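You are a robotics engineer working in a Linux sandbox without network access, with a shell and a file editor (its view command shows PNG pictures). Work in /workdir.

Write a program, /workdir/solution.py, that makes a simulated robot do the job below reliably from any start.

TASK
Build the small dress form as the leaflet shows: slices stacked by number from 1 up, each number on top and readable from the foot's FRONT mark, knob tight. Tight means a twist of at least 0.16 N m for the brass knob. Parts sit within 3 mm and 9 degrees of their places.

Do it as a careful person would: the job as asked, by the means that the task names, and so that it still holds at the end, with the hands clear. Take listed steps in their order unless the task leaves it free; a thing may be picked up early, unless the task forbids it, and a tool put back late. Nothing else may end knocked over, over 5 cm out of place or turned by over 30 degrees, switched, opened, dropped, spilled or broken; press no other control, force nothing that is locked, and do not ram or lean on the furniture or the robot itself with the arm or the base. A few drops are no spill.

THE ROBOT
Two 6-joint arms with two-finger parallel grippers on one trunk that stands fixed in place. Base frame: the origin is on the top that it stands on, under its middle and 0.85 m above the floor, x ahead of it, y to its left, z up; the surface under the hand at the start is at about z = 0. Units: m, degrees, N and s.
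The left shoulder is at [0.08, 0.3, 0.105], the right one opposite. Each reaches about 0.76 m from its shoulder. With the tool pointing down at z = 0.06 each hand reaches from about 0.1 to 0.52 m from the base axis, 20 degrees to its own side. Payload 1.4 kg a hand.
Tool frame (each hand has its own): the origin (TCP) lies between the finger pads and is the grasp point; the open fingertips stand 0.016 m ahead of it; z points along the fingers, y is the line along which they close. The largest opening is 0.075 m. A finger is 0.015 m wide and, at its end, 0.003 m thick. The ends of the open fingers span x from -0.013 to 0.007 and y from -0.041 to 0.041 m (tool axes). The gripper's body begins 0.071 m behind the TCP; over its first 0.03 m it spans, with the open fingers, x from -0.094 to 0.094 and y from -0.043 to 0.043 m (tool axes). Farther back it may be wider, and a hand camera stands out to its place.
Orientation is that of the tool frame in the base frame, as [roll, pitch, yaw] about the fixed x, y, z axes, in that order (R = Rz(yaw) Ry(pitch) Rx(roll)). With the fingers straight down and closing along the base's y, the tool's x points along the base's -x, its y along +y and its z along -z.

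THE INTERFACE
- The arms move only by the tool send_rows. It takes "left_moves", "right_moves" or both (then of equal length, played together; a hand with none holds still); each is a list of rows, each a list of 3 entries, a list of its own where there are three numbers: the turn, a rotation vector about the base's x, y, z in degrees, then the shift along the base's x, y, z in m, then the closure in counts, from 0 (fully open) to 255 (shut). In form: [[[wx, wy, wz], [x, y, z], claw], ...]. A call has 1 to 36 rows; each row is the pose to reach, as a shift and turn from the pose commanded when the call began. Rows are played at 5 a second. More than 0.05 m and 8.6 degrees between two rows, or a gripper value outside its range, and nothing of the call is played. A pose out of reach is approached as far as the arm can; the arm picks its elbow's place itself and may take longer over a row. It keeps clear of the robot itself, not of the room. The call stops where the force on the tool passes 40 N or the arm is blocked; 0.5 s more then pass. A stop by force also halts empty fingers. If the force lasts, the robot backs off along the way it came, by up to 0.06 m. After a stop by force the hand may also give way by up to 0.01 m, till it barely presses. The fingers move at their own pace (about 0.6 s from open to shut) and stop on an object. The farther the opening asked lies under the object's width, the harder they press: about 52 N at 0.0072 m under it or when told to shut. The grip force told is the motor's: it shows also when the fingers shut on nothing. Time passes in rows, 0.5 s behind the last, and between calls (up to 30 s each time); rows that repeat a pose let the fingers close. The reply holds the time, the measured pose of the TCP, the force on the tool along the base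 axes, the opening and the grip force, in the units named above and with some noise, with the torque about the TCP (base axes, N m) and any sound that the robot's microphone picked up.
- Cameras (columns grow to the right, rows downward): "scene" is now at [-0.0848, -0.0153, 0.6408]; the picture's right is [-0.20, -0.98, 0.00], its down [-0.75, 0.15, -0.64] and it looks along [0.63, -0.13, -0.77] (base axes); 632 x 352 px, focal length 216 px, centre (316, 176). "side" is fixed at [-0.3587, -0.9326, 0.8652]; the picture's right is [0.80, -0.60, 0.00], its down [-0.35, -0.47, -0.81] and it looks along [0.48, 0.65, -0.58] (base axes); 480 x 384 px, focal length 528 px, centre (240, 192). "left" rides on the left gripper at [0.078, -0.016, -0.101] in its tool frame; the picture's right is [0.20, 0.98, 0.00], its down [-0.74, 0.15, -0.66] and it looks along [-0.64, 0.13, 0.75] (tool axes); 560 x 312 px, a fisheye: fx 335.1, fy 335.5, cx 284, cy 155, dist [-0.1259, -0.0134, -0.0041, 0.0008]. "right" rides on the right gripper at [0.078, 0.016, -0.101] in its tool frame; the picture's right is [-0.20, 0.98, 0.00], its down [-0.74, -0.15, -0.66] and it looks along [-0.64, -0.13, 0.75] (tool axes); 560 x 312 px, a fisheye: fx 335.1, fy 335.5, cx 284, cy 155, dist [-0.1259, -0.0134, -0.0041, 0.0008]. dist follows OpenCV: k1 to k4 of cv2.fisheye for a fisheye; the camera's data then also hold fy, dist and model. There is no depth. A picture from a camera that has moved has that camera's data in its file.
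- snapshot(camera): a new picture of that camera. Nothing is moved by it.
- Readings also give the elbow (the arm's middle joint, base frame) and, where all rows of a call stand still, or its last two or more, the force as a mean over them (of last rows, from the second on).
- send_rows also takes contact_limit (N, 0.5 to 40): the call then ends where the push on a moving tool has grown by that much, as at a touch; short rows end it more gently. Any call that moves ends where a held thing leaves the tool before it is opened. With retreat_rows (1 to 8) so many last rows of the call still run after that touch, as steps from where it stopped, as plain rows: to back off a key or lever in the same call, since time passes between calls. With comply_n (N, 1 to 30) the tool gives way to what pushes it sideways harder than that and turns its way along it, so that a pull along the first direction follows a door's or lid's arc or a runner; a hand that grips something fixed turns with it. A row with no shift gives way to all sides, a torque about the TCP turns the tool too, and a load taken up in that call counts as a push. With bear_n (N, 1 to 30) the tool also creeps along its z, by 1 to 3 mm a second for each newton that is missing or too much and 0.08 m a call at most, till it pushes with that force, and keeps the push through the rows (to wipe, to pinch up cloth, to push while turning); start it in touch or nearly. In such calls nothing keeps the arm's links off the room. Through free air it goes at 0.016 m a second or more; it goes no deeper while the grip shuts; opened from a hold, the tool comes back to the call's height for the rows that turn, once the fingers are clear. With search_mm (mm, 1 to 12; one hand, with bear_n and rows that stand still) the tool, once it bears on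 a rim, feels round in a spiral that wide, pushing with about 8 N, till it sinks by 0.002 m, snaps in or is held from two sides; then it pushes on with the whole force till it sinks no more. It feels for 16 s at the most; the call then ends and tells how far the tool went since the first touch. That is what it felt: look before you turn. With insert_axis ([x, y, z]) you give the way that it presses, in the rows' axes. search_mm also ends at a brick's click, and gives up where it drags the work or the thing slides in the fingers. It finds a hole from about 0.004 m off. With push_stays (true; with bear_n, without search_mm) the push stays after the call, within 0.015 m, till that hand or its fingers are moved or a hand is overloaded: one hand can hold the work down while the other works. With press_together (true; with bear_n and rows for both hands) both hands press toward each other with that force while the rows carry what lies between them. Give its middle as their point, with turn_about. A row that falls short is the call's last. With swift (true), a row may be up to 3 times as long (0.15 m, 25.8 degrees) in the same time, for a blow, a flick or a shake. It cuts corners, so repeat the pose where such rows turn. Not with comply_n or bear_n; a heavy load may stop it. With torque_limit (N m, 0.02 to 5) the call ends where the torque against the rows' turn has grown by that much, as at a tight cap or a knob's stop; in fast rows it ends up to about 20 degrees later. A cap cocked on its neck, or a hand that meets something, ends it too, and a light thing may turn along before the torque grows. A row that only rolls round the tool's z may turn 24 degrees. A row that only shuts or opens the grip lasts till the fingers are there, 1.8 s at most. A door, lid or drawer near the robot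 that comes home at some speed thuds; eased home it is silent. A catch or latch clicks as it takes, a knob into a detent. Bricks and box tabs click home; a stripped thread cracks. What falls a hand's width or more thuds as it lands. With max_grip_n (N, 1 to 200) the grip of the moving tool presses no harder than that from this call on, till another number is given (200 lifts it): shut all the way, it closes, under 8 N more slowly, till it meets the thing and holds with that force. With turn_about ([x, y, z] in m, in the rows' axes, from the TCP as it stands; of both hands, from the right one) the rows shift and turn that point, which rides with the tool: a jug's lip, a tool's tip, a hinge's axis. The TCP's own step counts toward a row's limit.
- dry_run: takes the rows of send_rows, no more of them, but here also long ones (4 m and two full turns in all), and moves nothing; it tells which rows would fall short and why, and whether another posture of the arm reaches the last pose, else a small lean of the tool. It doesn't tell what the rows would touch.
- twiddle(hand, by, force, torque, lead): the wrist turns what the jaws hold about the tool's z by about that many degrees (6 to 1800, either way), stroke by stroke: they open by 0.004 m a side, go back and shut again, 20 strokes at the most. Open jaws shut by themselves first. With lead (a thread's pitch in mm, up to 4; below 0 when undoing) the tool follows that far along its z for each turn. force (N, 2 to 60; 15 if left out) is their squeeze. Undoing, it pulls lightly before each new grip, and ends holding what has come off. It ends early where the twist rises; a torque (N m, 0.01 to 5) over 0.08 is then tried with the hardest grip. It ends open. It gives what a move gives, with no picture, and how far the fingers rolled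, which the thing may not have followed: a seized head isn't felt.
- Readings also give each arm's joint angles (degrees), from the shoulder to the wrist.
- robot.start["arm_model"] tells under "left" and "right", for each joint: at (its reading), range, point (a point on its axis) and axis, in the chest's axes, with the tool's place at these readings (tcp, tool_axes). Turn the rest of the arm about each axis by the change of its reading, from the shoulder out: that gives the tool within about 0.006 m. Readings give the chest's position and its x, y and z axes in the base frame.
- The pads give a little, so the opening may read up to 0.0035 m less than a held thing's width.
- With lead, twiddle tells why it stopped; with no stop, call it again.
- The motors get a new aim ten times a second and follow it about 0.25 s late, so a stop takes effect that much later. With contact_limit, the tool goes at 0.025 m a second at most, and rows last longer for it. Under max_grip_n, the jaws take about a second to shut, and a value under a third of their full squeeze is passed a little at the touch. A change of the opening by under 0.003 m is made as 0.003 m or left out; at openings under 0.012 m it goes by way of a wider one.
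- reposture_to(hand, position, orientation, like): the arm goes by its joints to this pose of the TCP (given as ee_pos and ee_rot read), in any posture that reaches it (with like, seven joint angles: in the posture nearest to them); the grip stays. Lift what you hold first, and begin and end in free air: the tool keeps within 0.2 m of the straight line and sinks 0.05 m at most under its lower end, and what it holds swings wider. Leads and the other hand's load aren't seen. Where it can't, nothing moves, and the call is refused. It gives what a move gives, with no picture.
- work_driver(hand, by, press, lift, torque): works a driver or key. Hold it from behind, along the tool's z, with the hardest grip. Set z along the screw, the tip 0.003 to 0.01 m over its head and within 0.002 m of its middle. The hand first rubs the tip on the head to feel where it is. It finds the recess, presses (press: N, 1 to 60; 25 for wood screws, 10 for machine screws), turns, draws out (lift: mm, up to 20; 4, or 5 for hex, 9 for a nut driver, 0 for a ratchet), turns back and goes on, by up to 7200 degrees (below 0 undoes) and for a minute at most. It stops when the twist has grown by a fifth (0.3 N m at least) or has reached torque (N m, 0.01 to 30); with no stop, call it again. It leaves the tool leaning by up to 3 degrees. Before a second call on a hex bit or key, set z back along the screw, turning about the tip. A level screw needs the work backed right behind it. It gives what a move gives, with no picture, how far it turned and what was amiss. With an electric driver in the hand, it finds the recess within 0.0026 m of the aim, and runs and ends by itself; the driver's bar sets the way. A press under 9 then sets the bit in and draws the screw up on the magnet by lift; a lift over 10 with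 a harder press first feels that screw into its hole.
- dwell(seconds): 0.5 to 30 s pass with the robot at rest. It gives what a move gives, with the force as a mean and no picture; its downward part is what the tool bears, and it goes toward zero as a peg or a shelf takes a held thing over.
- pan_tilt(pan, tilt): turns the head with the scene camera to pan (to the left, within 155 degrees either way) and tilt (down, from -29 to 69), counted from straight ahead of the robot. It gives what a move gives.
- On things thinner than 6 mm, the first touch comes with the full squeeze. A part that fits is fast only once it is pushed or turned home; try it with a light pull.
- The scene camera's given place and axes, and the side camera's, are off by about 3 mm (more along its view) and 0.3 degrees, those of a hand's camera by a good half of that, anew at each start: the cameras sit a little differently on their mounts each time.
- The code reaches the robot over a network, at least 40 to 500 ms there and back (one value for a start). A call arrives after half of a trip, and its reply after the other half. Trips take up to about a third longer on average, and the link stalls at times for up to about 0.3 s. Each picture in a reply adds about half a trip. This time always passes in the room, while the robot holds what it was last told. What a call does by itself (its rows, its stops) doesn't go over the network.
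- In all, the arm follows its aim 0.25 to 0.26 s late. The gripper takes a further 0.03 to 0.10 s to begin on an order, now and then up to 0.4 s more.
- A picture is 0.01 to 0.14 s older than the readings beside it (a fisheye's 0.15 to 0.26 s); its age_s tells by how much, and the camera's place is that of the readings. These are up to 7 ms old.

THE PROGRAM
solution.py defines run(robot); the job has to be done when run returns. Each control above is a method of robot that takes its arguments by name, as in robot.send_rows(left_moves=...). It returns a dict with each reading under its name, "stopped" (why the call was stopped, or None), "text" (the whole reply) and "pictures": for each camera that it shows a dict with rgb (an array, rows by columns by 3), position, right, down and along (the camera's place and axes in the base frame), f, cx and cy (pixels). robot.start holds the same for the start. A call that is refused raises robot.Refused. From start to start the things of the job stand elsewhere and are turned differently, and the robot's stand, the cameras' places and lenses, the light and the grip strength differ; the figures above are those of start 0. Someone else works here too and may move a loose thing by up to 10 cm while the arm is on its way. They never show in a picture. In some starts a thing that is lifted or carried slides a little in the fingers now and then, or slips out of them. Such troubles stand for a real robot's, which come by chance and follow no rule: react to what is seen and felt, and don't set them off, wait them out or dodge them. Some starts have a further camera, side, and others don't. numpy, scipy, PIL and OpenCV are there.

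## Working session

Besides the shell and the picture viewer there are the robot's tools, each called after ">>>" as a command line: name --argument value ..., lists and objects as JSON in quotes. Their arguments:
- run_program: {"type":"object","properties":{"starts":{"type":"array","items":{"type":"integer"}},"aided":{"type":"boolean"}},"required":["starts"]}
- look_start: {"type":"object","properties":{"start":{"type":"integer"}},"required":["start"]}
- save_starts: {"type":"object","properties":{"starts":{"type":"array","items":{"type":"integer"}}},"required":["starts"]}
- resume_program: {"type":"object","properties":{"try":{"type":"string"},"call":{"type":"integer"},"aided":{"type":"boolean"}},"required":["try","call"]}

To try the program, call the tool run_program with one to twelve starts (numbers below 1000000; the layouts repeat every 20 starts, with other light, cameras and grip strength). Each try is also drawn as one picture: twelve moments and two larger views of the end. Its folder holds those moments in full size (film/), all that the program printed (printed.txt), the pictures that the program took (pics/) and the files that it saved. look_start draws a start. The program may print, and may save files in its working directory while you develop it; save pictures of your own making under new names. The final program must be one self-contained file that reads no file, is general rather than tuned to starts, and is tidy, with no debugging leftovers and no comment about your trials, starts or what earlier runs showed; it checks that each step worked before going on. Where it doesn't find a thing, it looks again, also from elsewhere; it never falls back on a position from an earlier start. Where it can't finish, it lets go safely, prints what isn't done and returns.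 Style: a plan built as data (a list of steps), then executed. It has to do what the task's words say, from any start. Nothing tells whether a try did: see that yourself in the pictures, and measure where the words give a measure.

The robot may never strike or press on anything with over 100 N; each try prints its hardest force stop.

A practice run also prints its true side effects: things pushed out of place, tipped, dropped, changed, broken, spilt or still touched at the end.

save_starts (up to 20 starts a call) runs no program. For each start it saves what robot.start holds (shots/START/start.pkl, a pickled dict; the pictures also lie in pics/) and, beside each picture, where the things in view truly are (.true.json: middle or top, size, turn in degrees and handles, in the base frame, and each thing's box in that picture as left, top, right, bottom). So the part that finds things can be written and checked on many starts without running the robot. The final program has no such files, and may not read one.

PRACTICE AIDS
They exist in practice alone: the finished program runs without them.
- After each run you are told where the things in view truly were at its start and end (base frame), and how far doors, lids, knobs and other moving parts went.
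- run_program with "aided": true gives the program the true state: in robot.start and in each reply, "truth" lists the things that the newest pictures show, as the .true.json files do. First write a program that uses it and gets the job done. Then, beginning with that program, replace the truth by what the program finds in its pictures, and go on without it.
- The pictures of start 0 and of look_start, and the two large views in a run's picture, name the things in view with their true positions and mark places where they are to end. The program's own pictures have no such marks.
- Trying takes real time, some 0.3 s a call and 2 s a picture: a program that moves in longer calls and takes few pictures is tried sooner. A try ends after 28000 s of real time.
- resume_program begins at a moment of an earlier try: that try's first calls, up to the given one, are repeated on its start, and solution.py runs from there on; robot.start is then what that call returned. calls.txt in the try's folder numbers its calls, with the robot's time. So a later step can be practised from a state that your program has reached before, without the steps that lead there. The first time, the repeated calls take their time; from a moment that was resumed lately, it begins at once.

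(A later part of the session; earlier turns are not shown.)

>>> run_program --starts '[307,316,301,313,315,300,303,304,306,308,317,318]' --aided true

```text
start 307: the program ran to its end; ended at 969 s after 436 calls; force stops 0; side effects: none; picture: runs/030_start307/film.png
truly, at the start (base frame, m): dress form foot middle [0.272, -0.024, 0.018], turned -88.0 degrees; square spine middle [0.39, -0.427, 0.142], turned -90.0 degrees; thick column middle [0.438, -0.447, 0.02], turned 25.0 degrees; oval hem plate middle [0.305, -0.347, 0.013], turned -90.0 degrees; plywood slice middle [0.305, 0.289, 0.014], turned -90.0 degrees; plywood slice middle [0.222, -0.414, 0.014], turned -90.0 degrees; plywood slice middle [0.388, 0.38, 0.014], turned -90.0 degrees; plywood slice middle [0.222, 0.187, 0.014], turned -90.0 degrees; plywood slice middle [0.222, -0.317, 0.014], turned -90.0 degrees; plywood slice middle [0.222, 0.276, 0.014], turned -90.0 degrees; plywood slice middle [0.305, 0.389, 0.014], turned -90.0 degrees; plywood slice middle [0.305, 0.185, 0.014], turned -90.0 degrees; plywood slice middle [0.222, -0.225, 0.014], turned -90.0 degrees; plywood slice middle [0.388, 0.189, 0.014], turned -90.0 degrees; plywood slice middle [0.305, -0.234, 0.014], turned -90.0 degrees; plywood slice middle [0.222, 0.374, 0.014], turned -90.0 degrees
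truly, at the end (base frame, m): dress form foot middle [0.272, -0.024, 0.018], turned -88.0 degrees; square spine middle [0.272, -0.024, 0.142], turned 2.0 degrees; thick column middle [0.399, -0.098, 0.016], turned 170.0 degrees; oval hem plate middle [0.305, -0.347, 0.013], turned -90.0 degrees; plywood slice middle [0.305, 0.289, 0.014], turned -90.0 degrees; plywood slice middle [0.222, -0.415, 0.014], turned -90.0 degrees; plywood slice middle [0.388, 0.38, 0.014], turned -90.0 degrees; plywood slice middle [0.222, 0.187, 0.014], turned -90.0 degrees; plywood slice middle [0.222, -0.318, 0.014], turned -90.0 degrees; plywood slice middle [0.222, 0.276, 0.014], turned -90.0 degrees; plywood slice middle [0.305, 0.389, 0.014], turned -90.0 degrees; plywood slice middle [0.305, 0.185, 0.014], turned -90.0 degrees; plywood slice middle [0.222, -0.225, 0.014], turned -90.0 degrees; plywood slice middle [0.388, 0.189, 0.014], turned -90.0 degrees; plywood slice middle [0.305, -0.234, 0.014], turned -90.0 degrees; plywood slice middle [0.222, 0.374, 0.014], turned -90.0 degrees

start 316: the program ran to its end; ended at 845 s after 365 calls; force stops 0; side effects: none; picture: runs/030_start316/film.png
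truly, at the start (base frame, m): dress form foot middle [0.276, -0.037, 0.018], turned -91.0 degrees; square spine middle [0.39, -0.427, 0.142], turned -90.0 degrees; thick column middle [0.346, -0.452, 0.023], turned 12.0 degrees; oval hem plate middle [0.305, -0.347, 0.013], turned -90.0 degrees; plywood slice middle [0.305, 0.289, 0.014], turned -90.0 degrees; plywood slice middle [0.222, -0.414, 0.014], turned -90.0 degrees; plywood slice middle [0.4, 0.38, 0.014], turned -10.0 degrees; plywood slice middle [0.222, 0.187, 0.014], turned -90.0 degrees; plywood slice middle [0.202, -0.325, 0.014], turned 0.0 degrees; plywood slice middle [0.222, 0.276, 0.014], turned -90.0 degrees; plywood slice middle [0.305, 0.389, 0.014], turned -90.0 degrees; plywood slice middle [0.305, 0.185, 0.014], turned -90.0 degrees; plywood slice middle [0.222, -0.225, 0.014], turned -90.0 degrees; plywood slice middle [0.388, 0.189, 0.014], turned -90.0 degrees; plywood slice middle [0.305, -0.234, 0.014], turned -90.0 degrees; plywood slice middle [0.212, 0.355, 0.014], turned 160.0 degrees
truly, at the end (base frame, m): dress form foot middle [0.276, -0.037, 0.018], turned -91.0 degrees; square spine middle [0.276, -0.037, 0.142], turned -1.0 degrees; thick column middle [0.396, -0.359, 0.023], turned 9.0 degrees; oval hem plate middle [0.306, -0.35, 0.013], turned -91.0 degrees; plywood slice middle [0.305, 0.289, 0.014], turned -90.0 degrees; plywood slice middle [0.222, -0.417, 0.014], turned -91.0 degrees; plywood slice middle [0.4, 0.38, 0.014], turned -10.0 degrees; plywood slice middle [0.222, 0.187, 0.014], turned -90.0 degrees; plywood slice middle [0.203, -0.327, 0.014], turned -1.0 degrees; plywood slice middle [0.222, 0.276, 0.014], turned -90.0 degrees; plywood slice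 middle [0.305, 0.389, 0.014], turned -90.0 degrees; plywood slice middle [0.305, 0.185, 0.014], turned -90.0 degrees; plywood slice middle [0.225, -0.227, 0.014], turned -91.0 degrees; plywood slice middle [0.388, 0.189, 0.014], turned -90.0 degrees; plywood slice middle [0.308, -0.237, 0.014], turned -91.0 degrees; plywood slice middle [0.212, 0.355, 0.014], turned 160.0 degrees

start 301: the program ran to its end; ended at 2007 s after 880 calls; force stops 0; side effects: none; picture: runs/030_start301/film.png
truly, at the start (base frame, m): dress form foot middle [0.27, -0.027, 0.018], turned -83.0 degrees; square spine middle [0.39, -0.427, 0.142], turned -90.0 degrees; thick column middle [0.39, -0.222, 0.023], turned -90.0 degrees; oval hem plate middle [0.305, -0.347, 0.013], turned -90.0 degrees; plywood slice middle [0.305, 0.289, 0.014], turned -90.0 degrees; plywood slice middle [0.222, -0.414, 0.014], turned -90.0 degrees; plywood slice middle [0.388, 0.38, 0.014], turned -90.0 degrees; plywood slice middle [0.222, 0.187, 0.014], turned -90.0 degrees; plywood slice middle [0.222, -0.317, 0.014], turned -90.0 degrees; plywood slice middle [0.205, 0.268, 0.014], turned -13.0 degrees; plywood slice middle [0.305, 0.389, 0.014], turned -90.0 degrees; plywood slice middle [0.305, 0.185, 0.014], turned -90.0 degrees; plywood slice middle [0.222, -0.225, 0.014], turned -90.0 degrees; plywood slice middle [0.388, 0.189, 0.014], turned -90.0 degrees; plywood slice middle [0.305, -0.234, 0.014], turned -90.0 degrees; plywood slice middle [0.222, 0.374, 0.014], turned -90.0 degrees
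truly, at the end (base frame, m): dress form foot middle [0.27, -0.027, 0.018], turned -83.0 degrees; square spine middle [0.271, -0.026, 0.142], turned 7.0 degrees; thick column middle [0.271, -0.026, 0.051], turned -173.0 degrees; oval hem plate middle [0.305, -0.347, 0.013], turned -90.0 degrees; plywood slice middle [0.305, 0.289, 0.014], turned -90.0 degrees; plywood slice middle [0.222, -0.415, 0.014], turned -90.0 degrees; plywood slice middle [0.172, 0.046, 0.022], turned -62.0 degrees; plywood slice middle [0.222, 0.187, 0.014], turned -90.0 degrees; plywood slice middle [0.222, -0.318, 0.014], turned -90.0 degrees; plywood slice middle [0.205, 0.268, 0.014], turned -13.0 degrees; plywood slice middle [0.305, 0.389, 0.014], turned -90.0 degrees; plywood slice middle [0.305, 0.185, 0.014], turned -90.0 degrees; plywood slice middle [0.222, -0.225, 0.014], turned -90.0 degrees; plywood slice middle [0.388, 0.189, 0.014], turned -90.0 degrees; plywood slice middle [0.305, -0.234, 0.014], turned -90.0 degrees; plywood slice middle [0.222, 0.374, 0.014], turned -90.0 degrees

start 313: the program ran to its end; ended at 434 s after 205 calls; force stops 0; side effects: none; picture: runs/030_start313/film.png
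truly, at the start (base frame, m): dress form foot middle [0.274, -0.029, 0.018], turned -84.0 degrees; square spine middle [0.39, -0.427, 0.142], turned -90.0 degrees; thick column middle [0.364, -0.231, 0.023], turned 23.0 degrees; oval hem plate middle [0.305, -0.347, 0.013], turned -90.0 degrees; plywood slice middle [0.305, 0.289, 0.014], turned -90.0 degrees; plywood slice middle [0.222, -0.414, 0.014], turned -90.0 degrees; plywood slice middle [0.388, 0.38, 0.014], turned -90.0 degrees; plywood slice middle [0.222, 0.187, 0.014], turned -90.0 degrees; plywood slice middle [0.222, -0.317, 0.014], turned -90.0 degrees; plywood slice middle [0.222, 0.276, 0.014], turned -90.0 degrees; plywood slice middle [0.305, 0.389, 0.014], turned -90.0 degrees; plywood slice middle [0.305, 0.185, 0.014], turned -90.0 degrees; plywood slice middle [0.222, -0.225, 0.014], turned -90.0 degrees; plywood slice middle [0.388, 0.189, 0.014], turned -90.0 degrees; plywood slice middle [0.305, -0.234, 0.014], turned -90.0 degrees; plywood slice middle [0.222, 0.374, 0.014], turned -90.0 degrees
truly, at the end (base frame, m): dress form foot middle [0.274, -0.029, 0.018], turned -84.0 degrees; square spine middle [0.274, -0.029, 0.142], turned 6.0 degrees; thick column middle [0.366, -0.236, 0.023], turned 22.0 degrees; oval hem plate middle [0.305, -0.351, 0.013], turned -91.0 degrees; plywood slice middle [0.305, 0.289, 0.014], turned -90.0 degrees; plywood slice middle [0.221, -0.417, 0.014], turned -91.0 degrees; plywood slice middle [0.388, 0.38, 0.014], turned -90.0 degrees; plywood slice middle [0.222, 0.187, 0.014], turned -90.0 degrees; plywood slice middle [0.223, -0.32, 0.014], turned -91.0 degrees; plywood slice middle [0.222, 0.276, 0.014], turned -90.0 degrees; plywood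 slice middle [0.305, 0.389, 0.014], turned -90.0 degrees; plywood slice middle [0.305, 0.185, 0.014], turned -90.0 degrees; plywood slice middle [0.224, -0.228, 0.014], turned -91.0 degrees; plywood slice middle [0.388, 0.189, 0.014], turned -90.0 degrees; plywood slice middle [0.307, -0.238, 0.014], turned -91.0 degrees; plywood slice middle [0.222, 0.374, 0.014], turned -90.0 degrees

start 315: the program ran to its end; ended at 1163 s after 434 calls; force stops 0; side effects: none; picture: runs/030_start315/film.png
truly, at the start (base frame, m): dress form foot middle [0.271, -0.03, 0.018], turned -84.0 degrees; square spine middle [0.39, -0.427, 0.142], turned -90.0 degrees; thick column middle [0.404, -0.211, 0.023], turned -123.0 degrees; oval hem plate middle [0.305, -0.347, 0.013], turned -90.0 degrees; plywood slice middle [0.305, 0.289, 0.014], turned -90.0 degrees; plywood slice middle [0.222, -0.414, 0.014], turned -90.0 degrees; plywood slice middle [0.388, 0.38, 0.014], turned -90.0 degrees; plywood slice middle [0.222, 0.187, 0.014], turned -90.0 degrees; plywood slice middle [0.222, -0.317, 0.014], turned -90.0 degrees; plywood slice middle [0.222, 0.276, 0.014], turned -90.0 degrees; plywood slice middle [0.305, 0.389, 0.014], turned -90.0 degrees; plywood slice middle [0.305, 0.185, 0.014], turned -90.0 degrees; plywood slice middle [0.222, -0.225, 0.014], turned -90.0 degrees; plywood slice middle [0.388, 0.189, 0.014], turned -90.0 degrees; plywood slice middle [0.305, -0.234, 0.014], turned -90.0 degrees; plywood slice middle [0.222, 0.374, 0.014], turned -90.0 degrees
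truly, at the end (base frame, m): dress form foot middle [0.271, -0.03, 0.018], turned -84.0 degrees; square spine middle [0.271, -0.03, 0.142], turned 5.0 degrees; thick column middle [0.271, -0.03, 0.051], turned -175.0 degrees; oval hem plate middle [0.305, -0.347, 0.013], turned -90.0 degrees; plywood slice middle [0.305, 0.289, 0.014], turned -90.0 degrees; plywood slice middle [0.222, -0.415, 0.014], turned -90.0 degrees; plywood slice middle [0.388, 0.38, 0.014], turned -90.0 degrees; plywood slice middle [0.222, 0.187, 0.014], turned -90.0 degrees; plywood slice middle [0.222, -0.318, 0.014], turned -90.0 degrees; plywood slice middle [0.222, 0.276, 0.014], turned -90.0 degrees; plywood slice middle [0.305, 0.389, 0.014], turned -90.0 degrees; plywood slice middle [0.305, 0.185, 0.014], turned -90.0 degrees; plywood slice middle [0.174, 0.052, 0.02], turned -67.0 degrees; plywood slice middle [0.388, 0.189, 0.014], turned -90.0 degrees; plywood slice middle [0.305, -0.234, 0.014], turned -90.0 degrees; plywood slice middle [0.222, 0.374, 0.014], turned -90.0 degrees

start 300: the program ran to its end; ended at 1778 s after 691 calls; force stops 0; side effects: none; picture: runs/030_start300/film.png
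truly, at the start (base frame, m): dress form foot middle [0.285, -0.02, 0.018], turned -90.0 degrees; square spine middle [0.39, -0.427, 0.142], turned -90.0 degrees; thick column middle [0.422, -0.221, 0.023], turned -108.0 degrees; oval hem plate middle [0.305, -0.347, 0.013], turned -90.0 degrees; plywood slice middle [0.294, 0.287, 0.014], turned -90.0 degrees; plywood slice middle [0.222, -0.414, 0.014], turned -90.0 degrees; plywood slice middle [0.377, 0.379, 0.014], turned -90.0 degrees; plywood slice middle [0.211, 0.185, 0.014], turned -90.0 degrees; plywood slice middle [0.222, -0.317, 0.014], turned -90.0 degrees; plywood slice middle [0.211, 0.274, 0.014], turned -90.0 degrees; plywood slice middle [0.294, 0.387, 0.014], turned -90.0 degrees; plywood slice middle [0.297, 0.164, 0.014], turned 94.0 degrees; plywood slice middle [0.222, -0.225, 0.014], turned -90.0 degrees; plywood slice middle [0.377, 0.188, 0.014], turned -90.0 degrees; plywood slice middle [0.305, -0.234, 0.014], turned -90.0 degrees; plywood slice middle [0.211, 0.373, 0.014], turned -90.0 degrees
truly, at the end (base frame, m): dress form foot middle [0.285, -0.02, 0.018], turned -90.0 degrees; square spine middle [0.285, -0.018, 0.142], turned 0.0 degrees; thick column middle [0.285, -0.019, 0.051], turned -90.0 degrees; oval hem plate middle [0.305, -0.347, 0.013], turned -90.0 degrees; plywood slice middle [0.294, 0.287, 0.014], turned -90.0 degrees; plywood slice middle [0.222, -0.415, 0.014], turned -90.0 degrees; plywood slice middle [0.377, 0.379, 0.014], turned -90.0 degrees; plywood slice middle [0.286, -0.019, 0.072], turned -90.0 degrees; plywood slice middle [0.222, -0.318, 0.014], turned -90.0 degrees; plywood slice middle [0.211, 0.274, 0.014], turned -90.0 degrees; plywood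 slice middle [0.294, 0.387, 0.014], turned -90.0 degrees; plywood slice middle [0.297, 0.164, 0.014], turned 94.0 degrees; plywood slice middle [0.281, -0.019, 0.084], turned -90.0 degrees; plywood slice middle [0.377, 0.188, 0.014], turned -90.0 degrees; plywood slice middle [0.305, -0.234, 0.014], turned -90.0 degrees; plywood slice middle [0.211, 0.373, 0.014], turned -90.0 degrees

start 303: the program ran to its end; ended at 2363 s after 1156 calls; force stops 0; side effects: none; picture: runs/030_start303/film.png
truly, at the start (base frame, m): dress form foot middle [0.274, -0.038, 0.018], turned -92.0 degrees; square spine middle [0.39, -0.427, 0.142], turned -90.0 degrees; thick column middle [0.39, -0.222, 0.023], turned -90.0 degrees; oval hem plate middle [0.305, -0.347, 0.013], turned -90.0 degrees; plywood slice middle [0.305, 0.289, 0.014], turned -90.0 degrees; plywood slice middle [0.222, -0.414, 0.014], turned -90.0 degrees; plywood slice middle [0.388, 0.38, 0.014], turned -90.0 degrees; plywood slice middle [0.222, 0.187, 0.014], turned -90.0 degrees; plywood slice middle [0.222, -0.317, 0.014], turned -90.0 degrees; plywood slice middle [0.222, 0.276, 0.014], turned -90.0 degrees; plywood slice middle [0.305, 0.389, 0.014], turned -90.0 degrees; plywood slice middle [0.305, 0.185, 0.014], turned -90.0 degrees; plywood slice middle [0.227, -0.212, 0.014], turned 0.0 degrees; plywood slice middle [0.404, 0.172, 0.014], turned 64.0 degrees; plywood slice middle [0.305, -0.234, 0.014], turned -90.0 degrees; plywood slice middle [0.222, 0.374, 0.014], turned -90.0 degrees
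truly, at the end (base frame, m): dress form foot middle [0.274, -0.038, 0.018], turned -92.0 degrees; square spine middle [0.274, -0.038, 0.142], turned -2.0 degrees; thick column middle [0.275, -0.038, 0.051], turned -92.0 degrees; oval hem plate middle [0.305, -0.347, 0.013], turned -90.0 degrees; plywood slice middle [0.305, 0.288, 0.014], turned -90.0 degrees; plywood slice middle [0.222, -0.415, 0.014], turned -90.0 degrees; plywood slice middle [0.388, 0.38, 0.014], turned -90.0 degrees; plywood slice middle [0.222, 0.186, 0.014], turned -90.0 degrees; plywood slice middle [0.222, -0.318, 0.014], turned -90.0 degrees; plywood slice middle [0.176, 0.033, 0.021], turned -63.0 degrees; plywood slice middle [0.305, 0.388, 0.014], turned -90.0 degrees; plywood slice middle [0.305, 0.185, 0.014], turned -90.0 degrees; plywood slice middle [0.227, -0.212, 0.014], turned 0.0 degrees; plywood slice middle [0.404, 0.172, 0.014], turned 64.0 degrees; plywood slice middle [0.305, -0.234, 0.014], turned -90.0 degrees; plywood slice middle [0.222, 0.374, 0.014], turned -90.0 degrees

start 304: the program ran to its end; ended at 494 s after 221 calls; force stops 0; side effects: none; picture: runs/030_start304/film.png
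truly, at the start (base frame, m): dress form foot middle [0.271, -0.032, 0.018], turned -89.0 degrees; square spine middle [0.39, -0.427, 0.142], turned -90.0 degrees; thick column middle [0.42, -0.213, 0.023], turned -15.0 degrees; oval hem plate middle [0.305, -0.347, 0.013], turned -90.0 degrees; plywood slice middle [0.294, 0.286, 0.014], turned -91.0 degrees; plywood slice middle [0.222, -0.414, 0.014], turned -90.0 degrees; plywood slice middle [0.379, 0.375, 0.014], turned -91.0 degrees; plywood slice middle [0.208, 0.186, 0.014], turned -91.0 degrees; plywood slice middle [0.222, -0.317, 0.014], turned -90.0 degrees; plywood slice middle [0.21, 0.275, 0.014], turned -91.0 degrees; plywood slice middle [0.296, 0.386, 0.014], turned -91.0 degrees; plywood slice middle [0.291, 0.182, 0.014], turned -91.0 degrees; plywood slice middle [0.222, -0.225, 0.014], turned -90.0 degrees; plywood slice middle [0.374, 0.184, 0.014], turned -91.0 degrees; plywood slice middle [0.305, -0.234, 0.014], turned -90.0 degrees; plywood slice middle [0.213, 0.373, 0.014], turned -91.0 degrees
truly, at the end (base frame, m): dress form foot middle [0.271, -0.032, 0.018], turned -89.0 degrees; square spine middle [0.271, -0.031, 0.142], turned 1.0 degrees; thick column middle [0.459, 0.049, 0.016], turned -82.0 degrees; oval hem plate middle [0.305, -0.347, 0.013], turned -90.0 degrees; plywood slice middle [0.294, 0.286, 0.014], turned -91.0 degrees; plywood slice middle [0.222, -0.415, 0.014], turned -90.0 degrees; plywood slice middle [0.379, 0.375, 0.014], turned -91.0 degrees; plywood slice middle [0.208, 0.186, 0.014], turned -91.0 degrees; plywood slice middle [0.222, -0.318, 0.014], turned -90.0 degrees; plywood slice middle [0.21, 0.275, 0.014], turned -91.0 degrees; plywood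 slice middle [0.296, 0.386, 0.014], turned -91.0 degrees; plywood slice middle [0.291, 0.182, 0.014], turned -91.0 degrees; plywood slice middle [0.222, -0.225, 0.014], turned -90.0 degrees; plywood slice middle [0.374, 0.184, 0.014], turned -91.0 degrees; plywood slice middle [0.305, -0.234, 0.014], turned -90.0 degrees; plywood slice middle [0.213, 0.373, 0.014], turned -91.0 degrees

start 306: the program ran to its end; ended at 926 s after 371 calls; force stops 4, the hardest at 45 N; side effects: none; picture: runs/030_start306/film.png
truly, at the start (base frame, m): dress form foot middle [0.272, -0.023, 0.018], turned -91.0 degrees; square spine middle [0.39, -0.427, 0.142], turned -90.0 degrees; thick column middle [0.367, -0.229, 0.023], turned 131.0 degrees; oval hem plate middle [0.305, -0.347, 0.013], turned -90.0 degrees; plywood slice middle [0.305, 0.289, 0.014], turned -90.0 degrees; plywood slice middle [0.222, -0.414, 0.014], turned -90.0 degrees; plywood slice middle [0.4, 0.392, 0.014], turned -33.0 degrees; plywood slice middle [0.222, 0.187, 0.014], turned -90.0 degrees; plywood slice middle [0.222, -0.317, 0.014], turned -90.0 degrees; plywood slice middle [0.222, 0.276, 0.014], turned -90.0 degrees; plywood slice middle [0.305, 0.389, 0.014], turned -90.0 degrees; plywood slice middle [0.305, 0.185, 0.014], turned -90.0 degrees; plywood slice middle [0.222, -0.225, 0.014], turned -90.0 degrees; plywood slice middle [0.401, 0.171, 0.014], turned -31.0 degrees; plywood slice middle [0.305, -0.234, 0.014], turned -90.0 degrees; plywood slice middle [0.222, 0.374, 0.014], turned -90.0 degrees
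truly, at the end (base frame, m): dress form foot middle [0.272, -0.023, 0.018], turned -91.0 degrees; square spine middle [0.273, -0.023, 0.142], turned 0.0 degrees; thick column middle [0.273, -0.023, 0.051], turned 90.0 degrees; oval hem plate middle [0.176, 0.046, 0.017], turned 130.0 degrees; plywood slice middle [0.305, 0.289, 0.014], turned -90.0 degrees; plywood slice middle [0.222, -0.414, 0.014], turned -90.0 degrees; plywood slice middle [0.4, 0.392, 0.014], turned -33.0 degrees; plywood slice middle [0.222, 0.187, 0.014], turned -90.0 degrees; plywood slice middle [0.222, -0.317, 0.014], turned -90.0 degrees; plywood slice middle [0.222, 0.276, 0.014], turned -90.0 degrees; plywood slice middle [0.305, 0.389, 0.014], turned -90.0 degrees; plywood slice middle [0.305, 0.185, 0.014], turned -90.0 degrees; plywood slice middle [0.222, -0.225, 0.014], turned -90.0 degrees; plywood slice middle [0.401, 0.171, 0.014], turned -31.0 degrees; plywood slice middle [0.305, -0.234, 0.014], turned -90.0 degrees; plywood slice middle [0.222, 0.374, 0.014], turned -90.0 degrees

start 308: the program ran to its end; ended at 921 s after 342 calls; force stops 0; side effects: none; picture: runs/030_start308/film.png
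truly, at the start (base frame, m): dress form foot middle [0.272, -0.021, 0.018], turned -89.0 degrees; square spine middle [0.39, -0.427, 0.142], turned -90.0 degrees; thick column middle [0.376, -0.198, 0.023], turned -49.0 degrees; oval hem plate middle [0.305, -0.347, 0.013], turned -90.0 degrees; plywood slice middle [0.305, 0.289, 0.014], turned -90.0 degrees; plywood slice middle [0.222, -0.414, 0.014], turned -90.0 degrees; plywood slice middle [0.388, 0.38, 0.014], turned -90.0 degrees; plywood slice middle [0.222, 0.187, 0.014], turned -90.0 degrees; plywood slice middle [0.222, -0.317, 0.014], turned -90.0 degrees; plywood slice middle [0.222, 0.276, 0.014], turned -90.0 degrees; plywood slice middle [0.305, 0.389, 0.014], turned -90.0 degrees; plywood slice middle [0.305, 0.185, 0.014], turned -90.0 degrees; plywood slice middle [0.222, -0.225, 0.014], turned -90.0 degrees; plywood slice middle [0.388, 0.189, 0.014], turned -90.0 degrees; plywood slice middle [0.305, -0.234, 0.014], turned -90.0 degrees; plywood slice middle [0.222, 0.374, 0.014], turned -90.0 degrees
truly, at the end (base frame, m): dress form foot middle [0.272, -0.021, 0.018], turned -89.0 degrees; square spine middle [0.272, -0.021, 0.142], turned 1.0 degrees; thick column middle [0.273, -0.021, 0.051], turned -89.0 degrees; oval hem plate middle [0.305, -0.347, 0.013], turned -90.0 degrees; plywood slice middle [0.305, 0.289, 0.014], turned -90.0 degrees; plywood slice middle [0.222, -0.415, 0.014], turned -90.0 degrees; plywood slice middle [0.388, 0.38, 0.014], turned -90.0 degrees; plywood slice middle [0.204, 0.047, 0.006], turned -105.0 degrees; plywood slice middle [0.222, -0.318, 0.014], turned -90.0 degrees; plywood slice middle [0.222, 0.276, 0.014], turned -90.0 degrees; plywood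 slice middle [0.305, 0.389, 0.014], turned -90.0 degrees; plywood slice middle [0.305, 0.185, 0.014], turned -90.0 degrees; plywood slice middle [0.222, -0.225, 0.014], turned -90.0 degrees; plywood slice middle [0.388, 0.189, 0.014], turned -90.0 degrees; plywood slice middle [0.305, -0.234, 0.014], turned -90.0 degrees; plywood slice middle [0.222, 0.374, 0.014], turned -90.0 degrees

start 317: the program ran to its end; ended at 941 s after 400 calls; force stops 0; side effects: none; picture: runs/030_start317/film.png
truly, at the start (base frame, m): dress form foot middle [0.279, -0.033, 0.018], turned -86.0 degrees; square spine middle [0.39, -0.427, 0.142], turned -90.0 degrees; thick column middle [0.415, -0.195, 0.023], turned -151.0 degrees; oval hem plate middle [0.305, -0.347, 0.013], turned -90.0 degrees; plywood slice middle [0.305, 0.289, 0.014], turned -90.0 degrees; plywood slice middle [0.222, -0.414, 0.014], turned -90.0 degrees; plywood slice middle [0.388, 0.38, 0.014], turned -90.0 degrees; plywood slice middle [0.222, 0.187, 0.014], turned -90.0 degrees; plywood slice middle [0.222, -0.317, 0.014], turned -90.0 degrees; plywood slice middle [0.222, 0.276, 0.014], turned -90.0 degrees; plywood slice middle [0.305, 0.389, 0.014], turned -90.0 degrees; plywood slice middle [0.305, 0.185, 0.014], turned -90.0 degrees; plywood slice middle [0.222, -0.225, 0.014], turned -90.0 degrees; plywood slice middle [0.388, 0.189, 0.014], turned -90.0 degrees; plywood slice middle [0.305, -0.234, 0.014], turned -90.0 degrees; plywood slice middle [0.222, 0.374, 0.014], turned -90.0 degrees
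truly, at the end (base frame, m): dress form foot middle [0.279, -0.033, 0.018], turned -86.0 degrees; square spine middle [0.279, -0.033, 0.142], turned 4.0 degrees; thick column middle [0.415, -0.195, 0.023], turned -150.0 degrees; oval hem plate middle [0.305, -0.347, 0.013], turned -90.0 degrees; plywood slice middle [0.305, 0.289, 0.014], turned -90.0 degrees; plywood slice middle [0.222, -0.415, 0.014], turned -90.0 degrees; plywood slice middle [0.388, 0.38, 0.014], turned -90.0 degrees; plywood slice middle [0.222, 0.187, 0.014], turned -90.0 degrees; plywood slice middle [0.222, -0.318, 0.014], turned -90.0 degrees; plywood slice middle [0.222, 0.276, 0.014], turned -90.0 degrees; plywood slice middle [0.305, 0.389, 0.014], turned -90.0 degrees; plywood slice middle [0.305, 0.185, 0.014], turned -90.0 degrees; plywood slice middle [0.222, -0.225, 0.014], turned -90.0 degrees; plywood slice middle [0.388, 0.189, 0.014], turned -90.0 degrees; plywood slice middle [0.305, -0.234, 0.014], turned -90.0 degrees; plywood slice middle [0.222, 0.374, 0.014], turned -90.0 degrees

start 318: the program ran to its end; ended at 2031 s after 792 calls; force stops 0; side effects: none; picture: runs/030_start318/film.png
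truly, at the start (base frame, m): dress form foot middle [0.285, -0.02, 0.018], turned -90.0 degrees; square spine middle [0.39, -0.427, 0.142], turned -90.0 degrees; thick column middle [0.439, -0.285, 0.02], turned 18.0 degrees; oval hem plate middle [0.305, -0.347, 0.013], turned -90.0 degrees; plywood slice middle [0.305, 0.289, 0.014], turned -90.0 degrees; plywood slice middle [0.222, -0.414, 0.014], turned -90.0 degrees; plywood slice middle [0.388, 0.38, 0.014], turned -90.0 degrees; plywood slice middle [0.222, 0.187, 0.014], turned -90.0 degrees; plywood slice middle [0.222, -0.317, 0.014], turned -90.0 degrees; plywood slice middle [0.222, 0.276, 0.014], turned -90.0 degrees; plywood slice middle [0.305, 0.389, 0.014], turned -90.0 degrees; plywood slice middle [0.305, 0.185, 0.014], turned -90.0 degrees; plywood slice middle [0.222, -0.225, 0.014], turned -90.0 degrees; plywood slice middle [0.401, 0.193, 0.014], turned -177.0 degrees; plywood slice middle [0.305, -0.234, 0.014], turned -90.0 degrees; plywood slice middle [0.222, 0.374, 0.014], turned -90.0 degrees
truly, at the end (base frame, m): dress form foot middle [0.213, 0.021, 0.018], turned -91.0 degrees; square spine middle [0.213, 0.023, 0.142], turned -1.0 degrees; thick column middle [0.213, 0.022, 0.051], turned 89.0 degrees; oval hem plate middle [0.305, -0.347, 0.013], turned -90.0 degrees; plywood slice middle [0.305, 0.289, 0.014], turned -90.0 degrees; plywood slice middle [0.222, -0.415, 0.014], turned -90.0 degrees; plywood slice middle [0.388, 0.38, 0.014], turned -90.0 degrees; plywood slice middle [0.222, 0.187, 0.014], turned -90.0 degrees; plywood slice middle [0.222, -0.318, 0.014], turned -90.0 degrees; plywood slice middle [0.222, 0.276, 0.014], turned -90.0 degrees; plywood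 slice middle [0.212, 0.022, 0.072], turned -91.0 degrees; plywood slice middle [0.305, 0.185, 0.014], turned -90.0 degrees; plywood slice middle [0.411, 0.064, 0.019], turned -138.0 degrees; plywood slice middle [0.401, 0.193, 0.014], turned -177.0 degrees; plywood slice middle [0.305, -0.234, 0.014], turned -90.0 degrees; plywood slice middle [0.222, 0.374, 0.014], turned -90.0 degrees
```

```bash
cd /workdir && for s in 307 316 313 304 317; do echo "=========== $s"; grep -v "checkpoint\|   trim\|   lower\|^STEP ('recover\|TROUBLE\|   dip\|   slid\|survey\|watch\|insert\|depth" runs/030_start$s/out.txt | cut -c1-150 | awk 'NR>2' | tail -42; done
```

```text
=========== 307
#278 found {'slice 13': 0.98, 'slice 10': 0.93, 'slice 4': 0.89, 'slice 1': 0.82, 'slice 8': 0.81, 'slice 6': 0.76}
#291 lying [('0.78', array([246.38, 121.2 ,  17.49])), ('0.75', array([246.76, 120.91,  17.74])), ('0.70', array([298.79, 266.26,  21.37])), ('0.65', 
#291 found {'slice 10': 0.91, 'column': 0.78, 'slice 8': 0.74}
#292 stand up column 0.005197521795299001 72.0
#295 relook column 0.95 [258.15 110.63  15.  ] -49.0 by [ 0.44 -0.74 -2.34]
#299 at column [ 0.1  -0.06  0.24]
#300 grip column 0.0306 [-6.44  0.25  6.15]
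#301 shed [ 0.39 -0.14  0.05] 255.0 0.04 0.03399211631645531
#320 lying [('0.57', array([ 397.71, -104.67,   12.94])), ('0.57', array([ 398.01, -102.88,   13.1 ])), ('0.55', array([ 398.16, -102.05,   13.37])), 
#320 found {'slice 11': 0.79}
#334 lying [('0.62', array([397.89, -98.35,  18.3 ])), ('0.49', array([ 397.06, -103.51,   17.38])), ('0.46', array([ 397.07, -103.61,   17.36])), ('0
#334 found {'slice 11': 0.67}
#347 lying [('0.50', array([ 319.02, -240.17,    9.13])), ('0.44', array([ 298.04, -229.82,   24.16])), ('0.44', array([ 297.83, -230.49,   24.28])), 
#347 found {'slice 11': 0.95, 'slice 9': 0.76}
#361 lying [('0.53', array([ 320.33, -515.51,    9.69])), ('0.53', array([ 320.32, -514.52,    9.75])), ('0.52', array([ 314.37, -251.56,   15.56])), 
#361 found {'hem': 0.8, 'neck': 0.78, 'cap': 0.77}
#375 lying [('0.48', array([378.33, 178.87,  19.85])), ('0.47', array([378.41, 178.95,  19.85])), ('0.46', array([414.7 , 158.08,   6.68])), ('0.43', 
#375 found {'slice 8': 0.7, 'slice 10': 0.67}
#389 lying [('0.49', array([ 314.44, -474.94,   16.04])), ('0.46', array([ 331.35, -512.77,    2.96])), ('0.45', array([  46.86, -419.56,   -4.  ])), 
#389 found {'neck': 0.92, 'slice 2': 0.84, 'hem': 0.77, 'slice 5': 0.64}
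#404 lying [('0.52', array([230.42, 174.58,  15.88])), ('0.47', array([151.55,  25.37,   3.76])), ('0.45', array([332.58,  27.6 ,  28.56])), ('0.44', 
#404 found {'slice 8': 0.97, 'slice 4': 0.89, 'knob': 0.73}
#417 lying [('0.74', array([290.66, 511.83,  19.14])), ('0.74', array([249.38, 434.79,  21.04])), ('0.69', array([293.3 , 515.15,  15.75])), ('0.68', 
#417 found {'slice 3': 0.78, 'column': 0.74, 'slice 13': 0.74, 'foot': 0.71, 'slice 7': 0.71, 'slice 1': 0.68, 'knob': 0.52}
#418 stand up column -0.06164478274282765 88.0
stack column: no way to take hold of the column
STEP ('stack', 'column') 956.1 #421 cpu 83
#421 stand up column -0.06164478274282765 88.0
stack column: no way to take hold of the column
STEP ('stack', 'column') 958.7 #424 cpu 83
#424 stand up column -0.06164478274282765 88.0
stack column: no way to take hold of the column
STEP ('stack', 'column') 961.3 #427 cpu 83
#427 stand up column -0.06164478274282765 88.0
stack column: no way to take hold of the column
STEP ('stack', 'column') 963.8 #430 cpu 83
#430 stand up column -0.06164478274282765 88.0
stack column: no way to take hold of the column
STEP ('stack', 'column') 966.3 #433 cpu 83
#433 stand up column -0.06164478274282765 88.0
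stack column: no way to take hold of the column
GAVE UP column
=========== 316
#239 relook knob 0.84 [ 405.63 -370.93   24.93] 111.6 by [-0.48  0.12  0.18]
#242 at knob [ 2.08 -1.4  11.26]
stack column: the fingers did not get around the knob
STEP ('stack', 'column') 539.0 #247 cpu 42
#247 stand up knob -0.015109322459030416 88.0
#250 relook knob 0.89 [ 407.49 -371.61   24.36] 93.6 by [ 1.86 -0.68 -0.57]
#255 at knob [-0.11  1.37  4.42]
stack column: the fingers did not get around the knob
STEP ('stack', 'column') 570.7 #260 cpu 42
#260 stand up knob -0.015836521949689188 88.0
#263 relook knob 0.90 [ 407.24 -373.49   24.45] 94.1 by [-0.26 -1.89  0.09]
#266 at knob [-0.19  2.03  8.83]
stack column: the fingers did not get around the knob
STEP ('stack', 'column') 593.2 #271 cpu 42
#271 stand up knob -0.013180596285362518 88.0
#274 relook knob 0.74 [ 405.93 -374.42   24.7 ] 135.4 by [-1.3  -0.93  0.25]
#278 at knob [ 0.14 -0.02  0.63]
#279 grip knob 0.0291 [-8.7   0.2   8.21]
#280 shed [0.21 0.08 0.05] 75.0 0.04 0.0422705534165172
#300 lying [('0.60', array([245.38, -44.41,  26.24])), ('0.59', array([315.42, 178.86,  19.76])), ('0.56', array([313.7 , 179.77,  10.04])), ('0.51', 
#300 found {'slice 8': 1.0, 'slice 4': 0.95, 'knob': 0.78}
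#301 carry knob left merit 8.0 heading -6 lean 0 roll -0 to yaw 30
#304 relook knob 0.94 [211.99  82.62  21.66] -5.6 by [-1.02 -0.36 -1.26]
#308 at knob [0.16 0.36 0.31]
#309 grip knob 0.0282 [-0.05 -0.15  0.41]
#316 put knob [ 1.2  -0.95 -2.24]
#321 relook knob 0.83 [151.17  28.64  23.65] 30.0 by [-0.03 -0.41  0.15]
#321 pull out column plain 0.9 [8.0, -38.3, -1.4, -27.3] -80.06829267396768
#324 relook column 0.91 [ 346.22 -455.13   37.21] 101.1 by [ 1.18 -2.67 -0.41]
#327 at column [ 0.23 -0.08  0.17]
#328 grip column 0.0083 [ 3.7  -0.25 11.94]
#334 put column [-0.87 -0.26 -0.52]
#348 lying [('0.54', array([ 448.78, -223.03,   -4.28])), ('0.52', array([ 315.62, -250.78,   14.59])), ('0.50', array([ 388.1 , -424.76,   16.94])), 
#348 found {'neck': 0.97, 'cap': 0.87, 'hem': 0.84, 'slice 11': 0.77, 'column': 0.77}
#351 relook knob 0.80 [151.33  28.56  23.79] 30.0 by [ 0.15 -0.08  0.14]
#351 carry column right merit 7.9 heading -69 lean -1 roll -2 to yaw -164
#355 relook column 0.92 [ 389.8  -357.33   37.13] 8.4 by [ 0.   -0.65  0.45]
#358 at column [0.28 0.38 0.83]
#359 grip column 0.0307 [-0.31 -0.25  0.94]
DROP #360 column move 1 row 3 [ 394.15 -356.96   84.7 ] lean 0
stack column: the right arm was stopped
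GAVE UP column
=========== 313
#116 found {'slice 10': 0.96, 'slice 7': 0.96, 'slice 1': 0.96, 'slice 8': 0.95, 'slice 3': 0.94, 'slice 4': 0.94, 'slice 6': 0.94, 'slice 13': 0.94, 
STEP ('plant',) 203.2 #116 cpu 21
#120 relook foot 0.98 [275.61 -27.25  34.9 ] -83.6 by [ 0.4   0.94 -1.1 ]
#122 sight 0.94 [ 6.57 -0.5   0.  ]
#124 grip spine 0.0115 [-137.67    0.36  -63.39]
#125    drawn [ 0.22  0.67 -2.23] [-0.1, 0.1, -3.7]
#126    drawn [ 0.67  0.59 -1.9 ] [-0.4, -0.3, -2.5]
#127    drawn [1.31 1.11 0.98] [-2.3, 0.8, -3.7]
#149 planted 0.93 [-0.34 -0.14  0.25]
STEP ('find_all',) 339.9 #153 cpu 27
STEP ('stack', 'column') 339.9 #153 cpu 27
#153 carry knob right merit 8.0 heading 108 lean 0 roll 0 to yaw 0
#156 relook knob 0.82 [ 389.15 -357.3    31.41] 7.5 by [ 0.16 -0.2   0.19]
#159 at knob [ 0.91 -0.59  0.61]
#160 grip knob 0.0282 [-0.95  0.64  0.6 ]
DROP #161 knob move 1 row 3 [ 390.62 -358.09   80.6 ] lean -0
stack column: the right arm was stopped
STEP ('stack', 'column') 368.3 #166 cpu 28
#179 lying [('0.79', array([ 414.6 , -364.06,   22.17])), ('0.49', array([ 487.5 , -270.97,    9.32])), ('0.48', array([ 416.13, -365.19,   22.71])), 
#179 found {'column': 0.96, 'neck': 0.91, 'hem': 0.84, 'cap': 0.81, 'slice 11': 0.8, 'knob': 0.79}
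#179 stand up knob -0.02153543064844196 88.0
#182 relook knob 0.80 [ 425.95 -363.68   22.29] 20.2 by [-0.28 -1.21 -0.27]
#185 at knob [ 3.51  0.08 16.94]
stack column: the fingers did not get around the knob
STEP ('stack', 'column') 420.5 #190 cpu 34
#190 stand up knob -0.03385477956839875 88.0
stack column: no way to take hold of the knob
STEP ('stack', 'column') 423.2 #193 cpu 34
#193 stand up knob -0.03385477956839875 88.0
stack column: no way to take hold of the knob
STEP ('stack', 'column') 425.8 #196 cpu 34
#196 stand up knob -0.03385477956839875 88.0
stack column: no way to take hold of the knob
STEP ('stack', 'column') 428.5 #199 cpu 34
#199 stand up knob -0.03385477956839875 88.0
stack column: no way to take hold of the knob
STEP ('stack', 'column') 431.1 #202 cpu 34
#202 stand up knob -0.03385477956839875 88.0
stack column: no way to take hold of the knob
GAVE UP column
=========== 304
#127    drawn [ 1.06  0.22 -0.94] [-0.2, -0.3, -3.8]
#128    drawn [ 0.54  0.71 -0.91] [0.6, -0.5, -2.2]
#129    drawn [ 2.61 -0.39  3.18] [-2.5, 0.7, -3.1]
#150 planted 1.00 [ 1.45 -1.73  3.25]
STEP ('find_all',) 344.2 #154 cpu 26
STEP ('stack', 'column') 344.2 #154 cpu 26
#154 carry knob right merit 8.0 heading 113 lean -0 roll 0 to yaw 0
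#157 relook knob 0.80 [ 390.3  -357.79   32.64] -7.4 by [ 0.93 -0.94  1.08]
#161 at knob [ 0.57 -0.23  0.32]
#162 grip knob 0.0285 [-0.23  0.65  0.32]
#169 put knob [-0.1  -0.91  1.08]
#173 relook knob 0.80 [148.81  28.44  24.01] 0.0 by [-1.1  -0.66  0.51]
#173 carry column right merit 8.0 heading 127 lean -0 roll -0 to yaw -74
#176 relook column 0.97 [ 419.2  -212.48   36.98] -14.8 by [-0.03  0.64 -1.54]
#180 at column [0.2  0.23 1.14]
#181 grip column 0.0307 [-0.33  0.17  1.14]
   !! stop 183 stopped in row 8 (right hand): the held thing left the tool; the commanded pose is now the measured one
   !! note 183 heard : thud
   !! note 183 stopped in row 8 (right hand) : the held thing left the tool; the commanded pose is now the measured one
stack column: the right arm was stopped
STEP ('stack', 'column') 439.4 #187 cpu 31
#189 seated? column 0.48 [8.62 0.47 1.65]
#202 lying [('0.88', array([456.08,  49.27,  18.75])), ('0.86', array([456.46,  49.23,  18.81])), ('0.72', array([ 529.92, -133.4 ,   22.79])), ('0.70
#202 found {'column': 0.88, 'neck': 0.54}
#203 stand up column -0.03917580824066482 88.0
stack column: no way to take hold of the column
STEP ('stack', 'column') 479.0 #206 cpu 34
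#206 stand up column -0.03917580824066482 88.0
stack column: no way to take hold of the column
STEP ('stack', 'column') 481.9 #209 cpu 34
#209 stand up column -0.03917580824066482 88.0
stack column: no way to take hold of the column
STEP ('stack', 'column') 484.8 #212 cpu 34
#212 stand up column -0.03917580824066482 88.0
stack column: no way to take hold of the column
STEP ('stack', 'column') 487.7 #215 cpu 34
#215 stand up column -0.03917580824066482 88.0
stack column: no way to take hold of the column
STEP ('stack', 'column') 490.6 #218 cpu 35
#218 stand up column -0.03917580824066482 88.0
stack column: no way to take hold of the column
GAVE UP column
=========== 317
#233 carry knob right merit 7.0 heading -4 lean 25 roll -0 to yaw 45
#236 relook knob 0.65 [466.09 -72.2   22.74] -19.0 by [ 1.97  0.48 -1.77]
#240 at knob [0.04 0.15 1.23]
stack column: the fingers missed the knob
STEP ('stack', 'column') 591.6 #246 cpu 45
#246 carry knob right merit 6.7 heading -39 lean 33 roll -0 to yaw 75
#249 relook knob 0.48 [466.21 -74.87  20.65] -16.9 by [ 0.13 -2.67 -2.09]
#262 lying [('0.69', array([456.9 , -70.26,  16.7 ])), ('0.66', array([456.95, -70.24,  16.6 ])), ('0.50', array([455.22, -72.39,  17.  ])), ('0.49', 
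#262 found {'column': 0.79, 'knob': 0.69}
#262 stand up knob 0.00486410033852247 -72.0
#265 relook knob 0.86 [456.   -81.09  17.19] -103.1 by [0.46 0.84 0.2 ]
#270 at knob [ 0.79  1.71 -0.25]
#271 grip knob 0.0281 [8.36 0.44 5.13]
#272 shed [ 0.27 -0.16  0.06] 165.0 0.020028394262055202 0.012271583461798912
#291 lying [('0.52', array([249.57, -29.51,   4.93])), ('0.52', array([251.65, -27.07,   2.8 ])), ('0.50', array([236.17, -29.22,   7.74])), ('0.48', 
#291 found {'slice 11': 0.74, 'slice 9': 0.69, 'neck': 0.51}
#304 lying [('0.58', array([ 324.09, -244.83,    9.94])), ('0.58', array([  90.37, -261.26,   18.87])), ('0.57', array([ 323.94, -244.7 ,   10.3 ])), 
#304 found {'slice 11': 0.98, 'slice 3': 0.88, 'slice 4': 0.75, 'slice 9': 0.51}
#318 lying [('0.59', array([252.92,  -9.86,  25.29])), ('0.59', array([255.53, -10.83,  28.97])), ('0.55', array([280.85,   0.1 ,  16.09])), ('0.52', 
#318 found {'column': 0.93, 'slice 11': 0.92, 'slice 13': 0.74, 'foot': 0.72, 'slice 12': 0.59}
#332 lying [('0.52', array([ 224.44, -241.47,   18.27])), ('0.50', array([  87.88, -309.32,   13.51])), ('0.50', array([  53.49, -406.06,    4.44])), 
#332 found {'neck': 0.8, 'slice 2': 0.79, 'hem': 0.75, 'slice 5': 0.67}
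#346 lying [('0.64', array([ 312.95, -249.93,   14.42])), ('0.63', array([ 317.75, -251.57,   25.06])), ('0.59', array([ 308.28, -251.04,   13.4 ])), 
#346 found {'neck': 0.91, 'hem': 0.85, 'cap': 0.76}
#360 lying [('0.59', array([227.8 , 264.47,  19.16])), ('0.57', array([300.07, 262.01,  11.73])), ('0.53', array([233.25, 265.77,   2.99])), ('0.52', 
#360 found {'slice 8': 0.96, 'slice 7': 0.88, 'slice 4': 0.73}
#374 lying [('0.58', array([390.57, 266.92,   8.41])), ('0.55', array([393.62, 266.86,  11.18])), ('0.49', array([388.06, 265.87,  16.56])), ('0.49', 
#374 found {'slice 10': 0.85, 'slice 8': 0.83}
#387 lying [('0.79', array([216.4 , 517.72,  20.33])), ('0.72', array([213.32, 513.67,  18.09])), ('0.71', array([205.65, 532.13,  22.39])), ('0.70', 
#387 found {'slice 6': 0.83, 'knob': 0.79, 'slice 1': 0.78, 'slice 12': 0.72, 'slice 7': 0.62}
#388 stand up knob -0.136049380932878 -88.0
stack column: no way to take hold of the knob
STEP ('stack', 'column') 931.4 #391 cpu 83
#391 stand up knob -0.136049380932878 -88.0
stack column: no way to take hold of the knob
STEP ('stack', 'column') 934.6 #394 cpu 83
#394 stand up knob -0.136049380932878 -88.0
stack column: no way to take hold of the knob
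STEP ('stack', 'column') 937.9 #397 cpu 83
#397 stand up knob -0.136049380932878 -88.0
stack column: no way to take hold of the knob
GAVE UP column
```

```bash
cd /workdir; wc -l src/*.py; ls runs | tail -15
```

```text
  124 src/10_geometry.py
  316 src/20_arm.py
  107 src/30_calibration.py
  261 src/40_fitting.py
  158 src/45_finding.py
  147 src/50_planning.py
  300 src/60_handling.py
  414 src/70_building.py
   37 src/80_plan.py
 1864 total
029_start216
029_start218
029_start219
030_start300
030_start301
030_start303
030_start304
030_start306
030_start307
030_start308
030_start313
030_start315
030_start316
030_start317
030_start318
```

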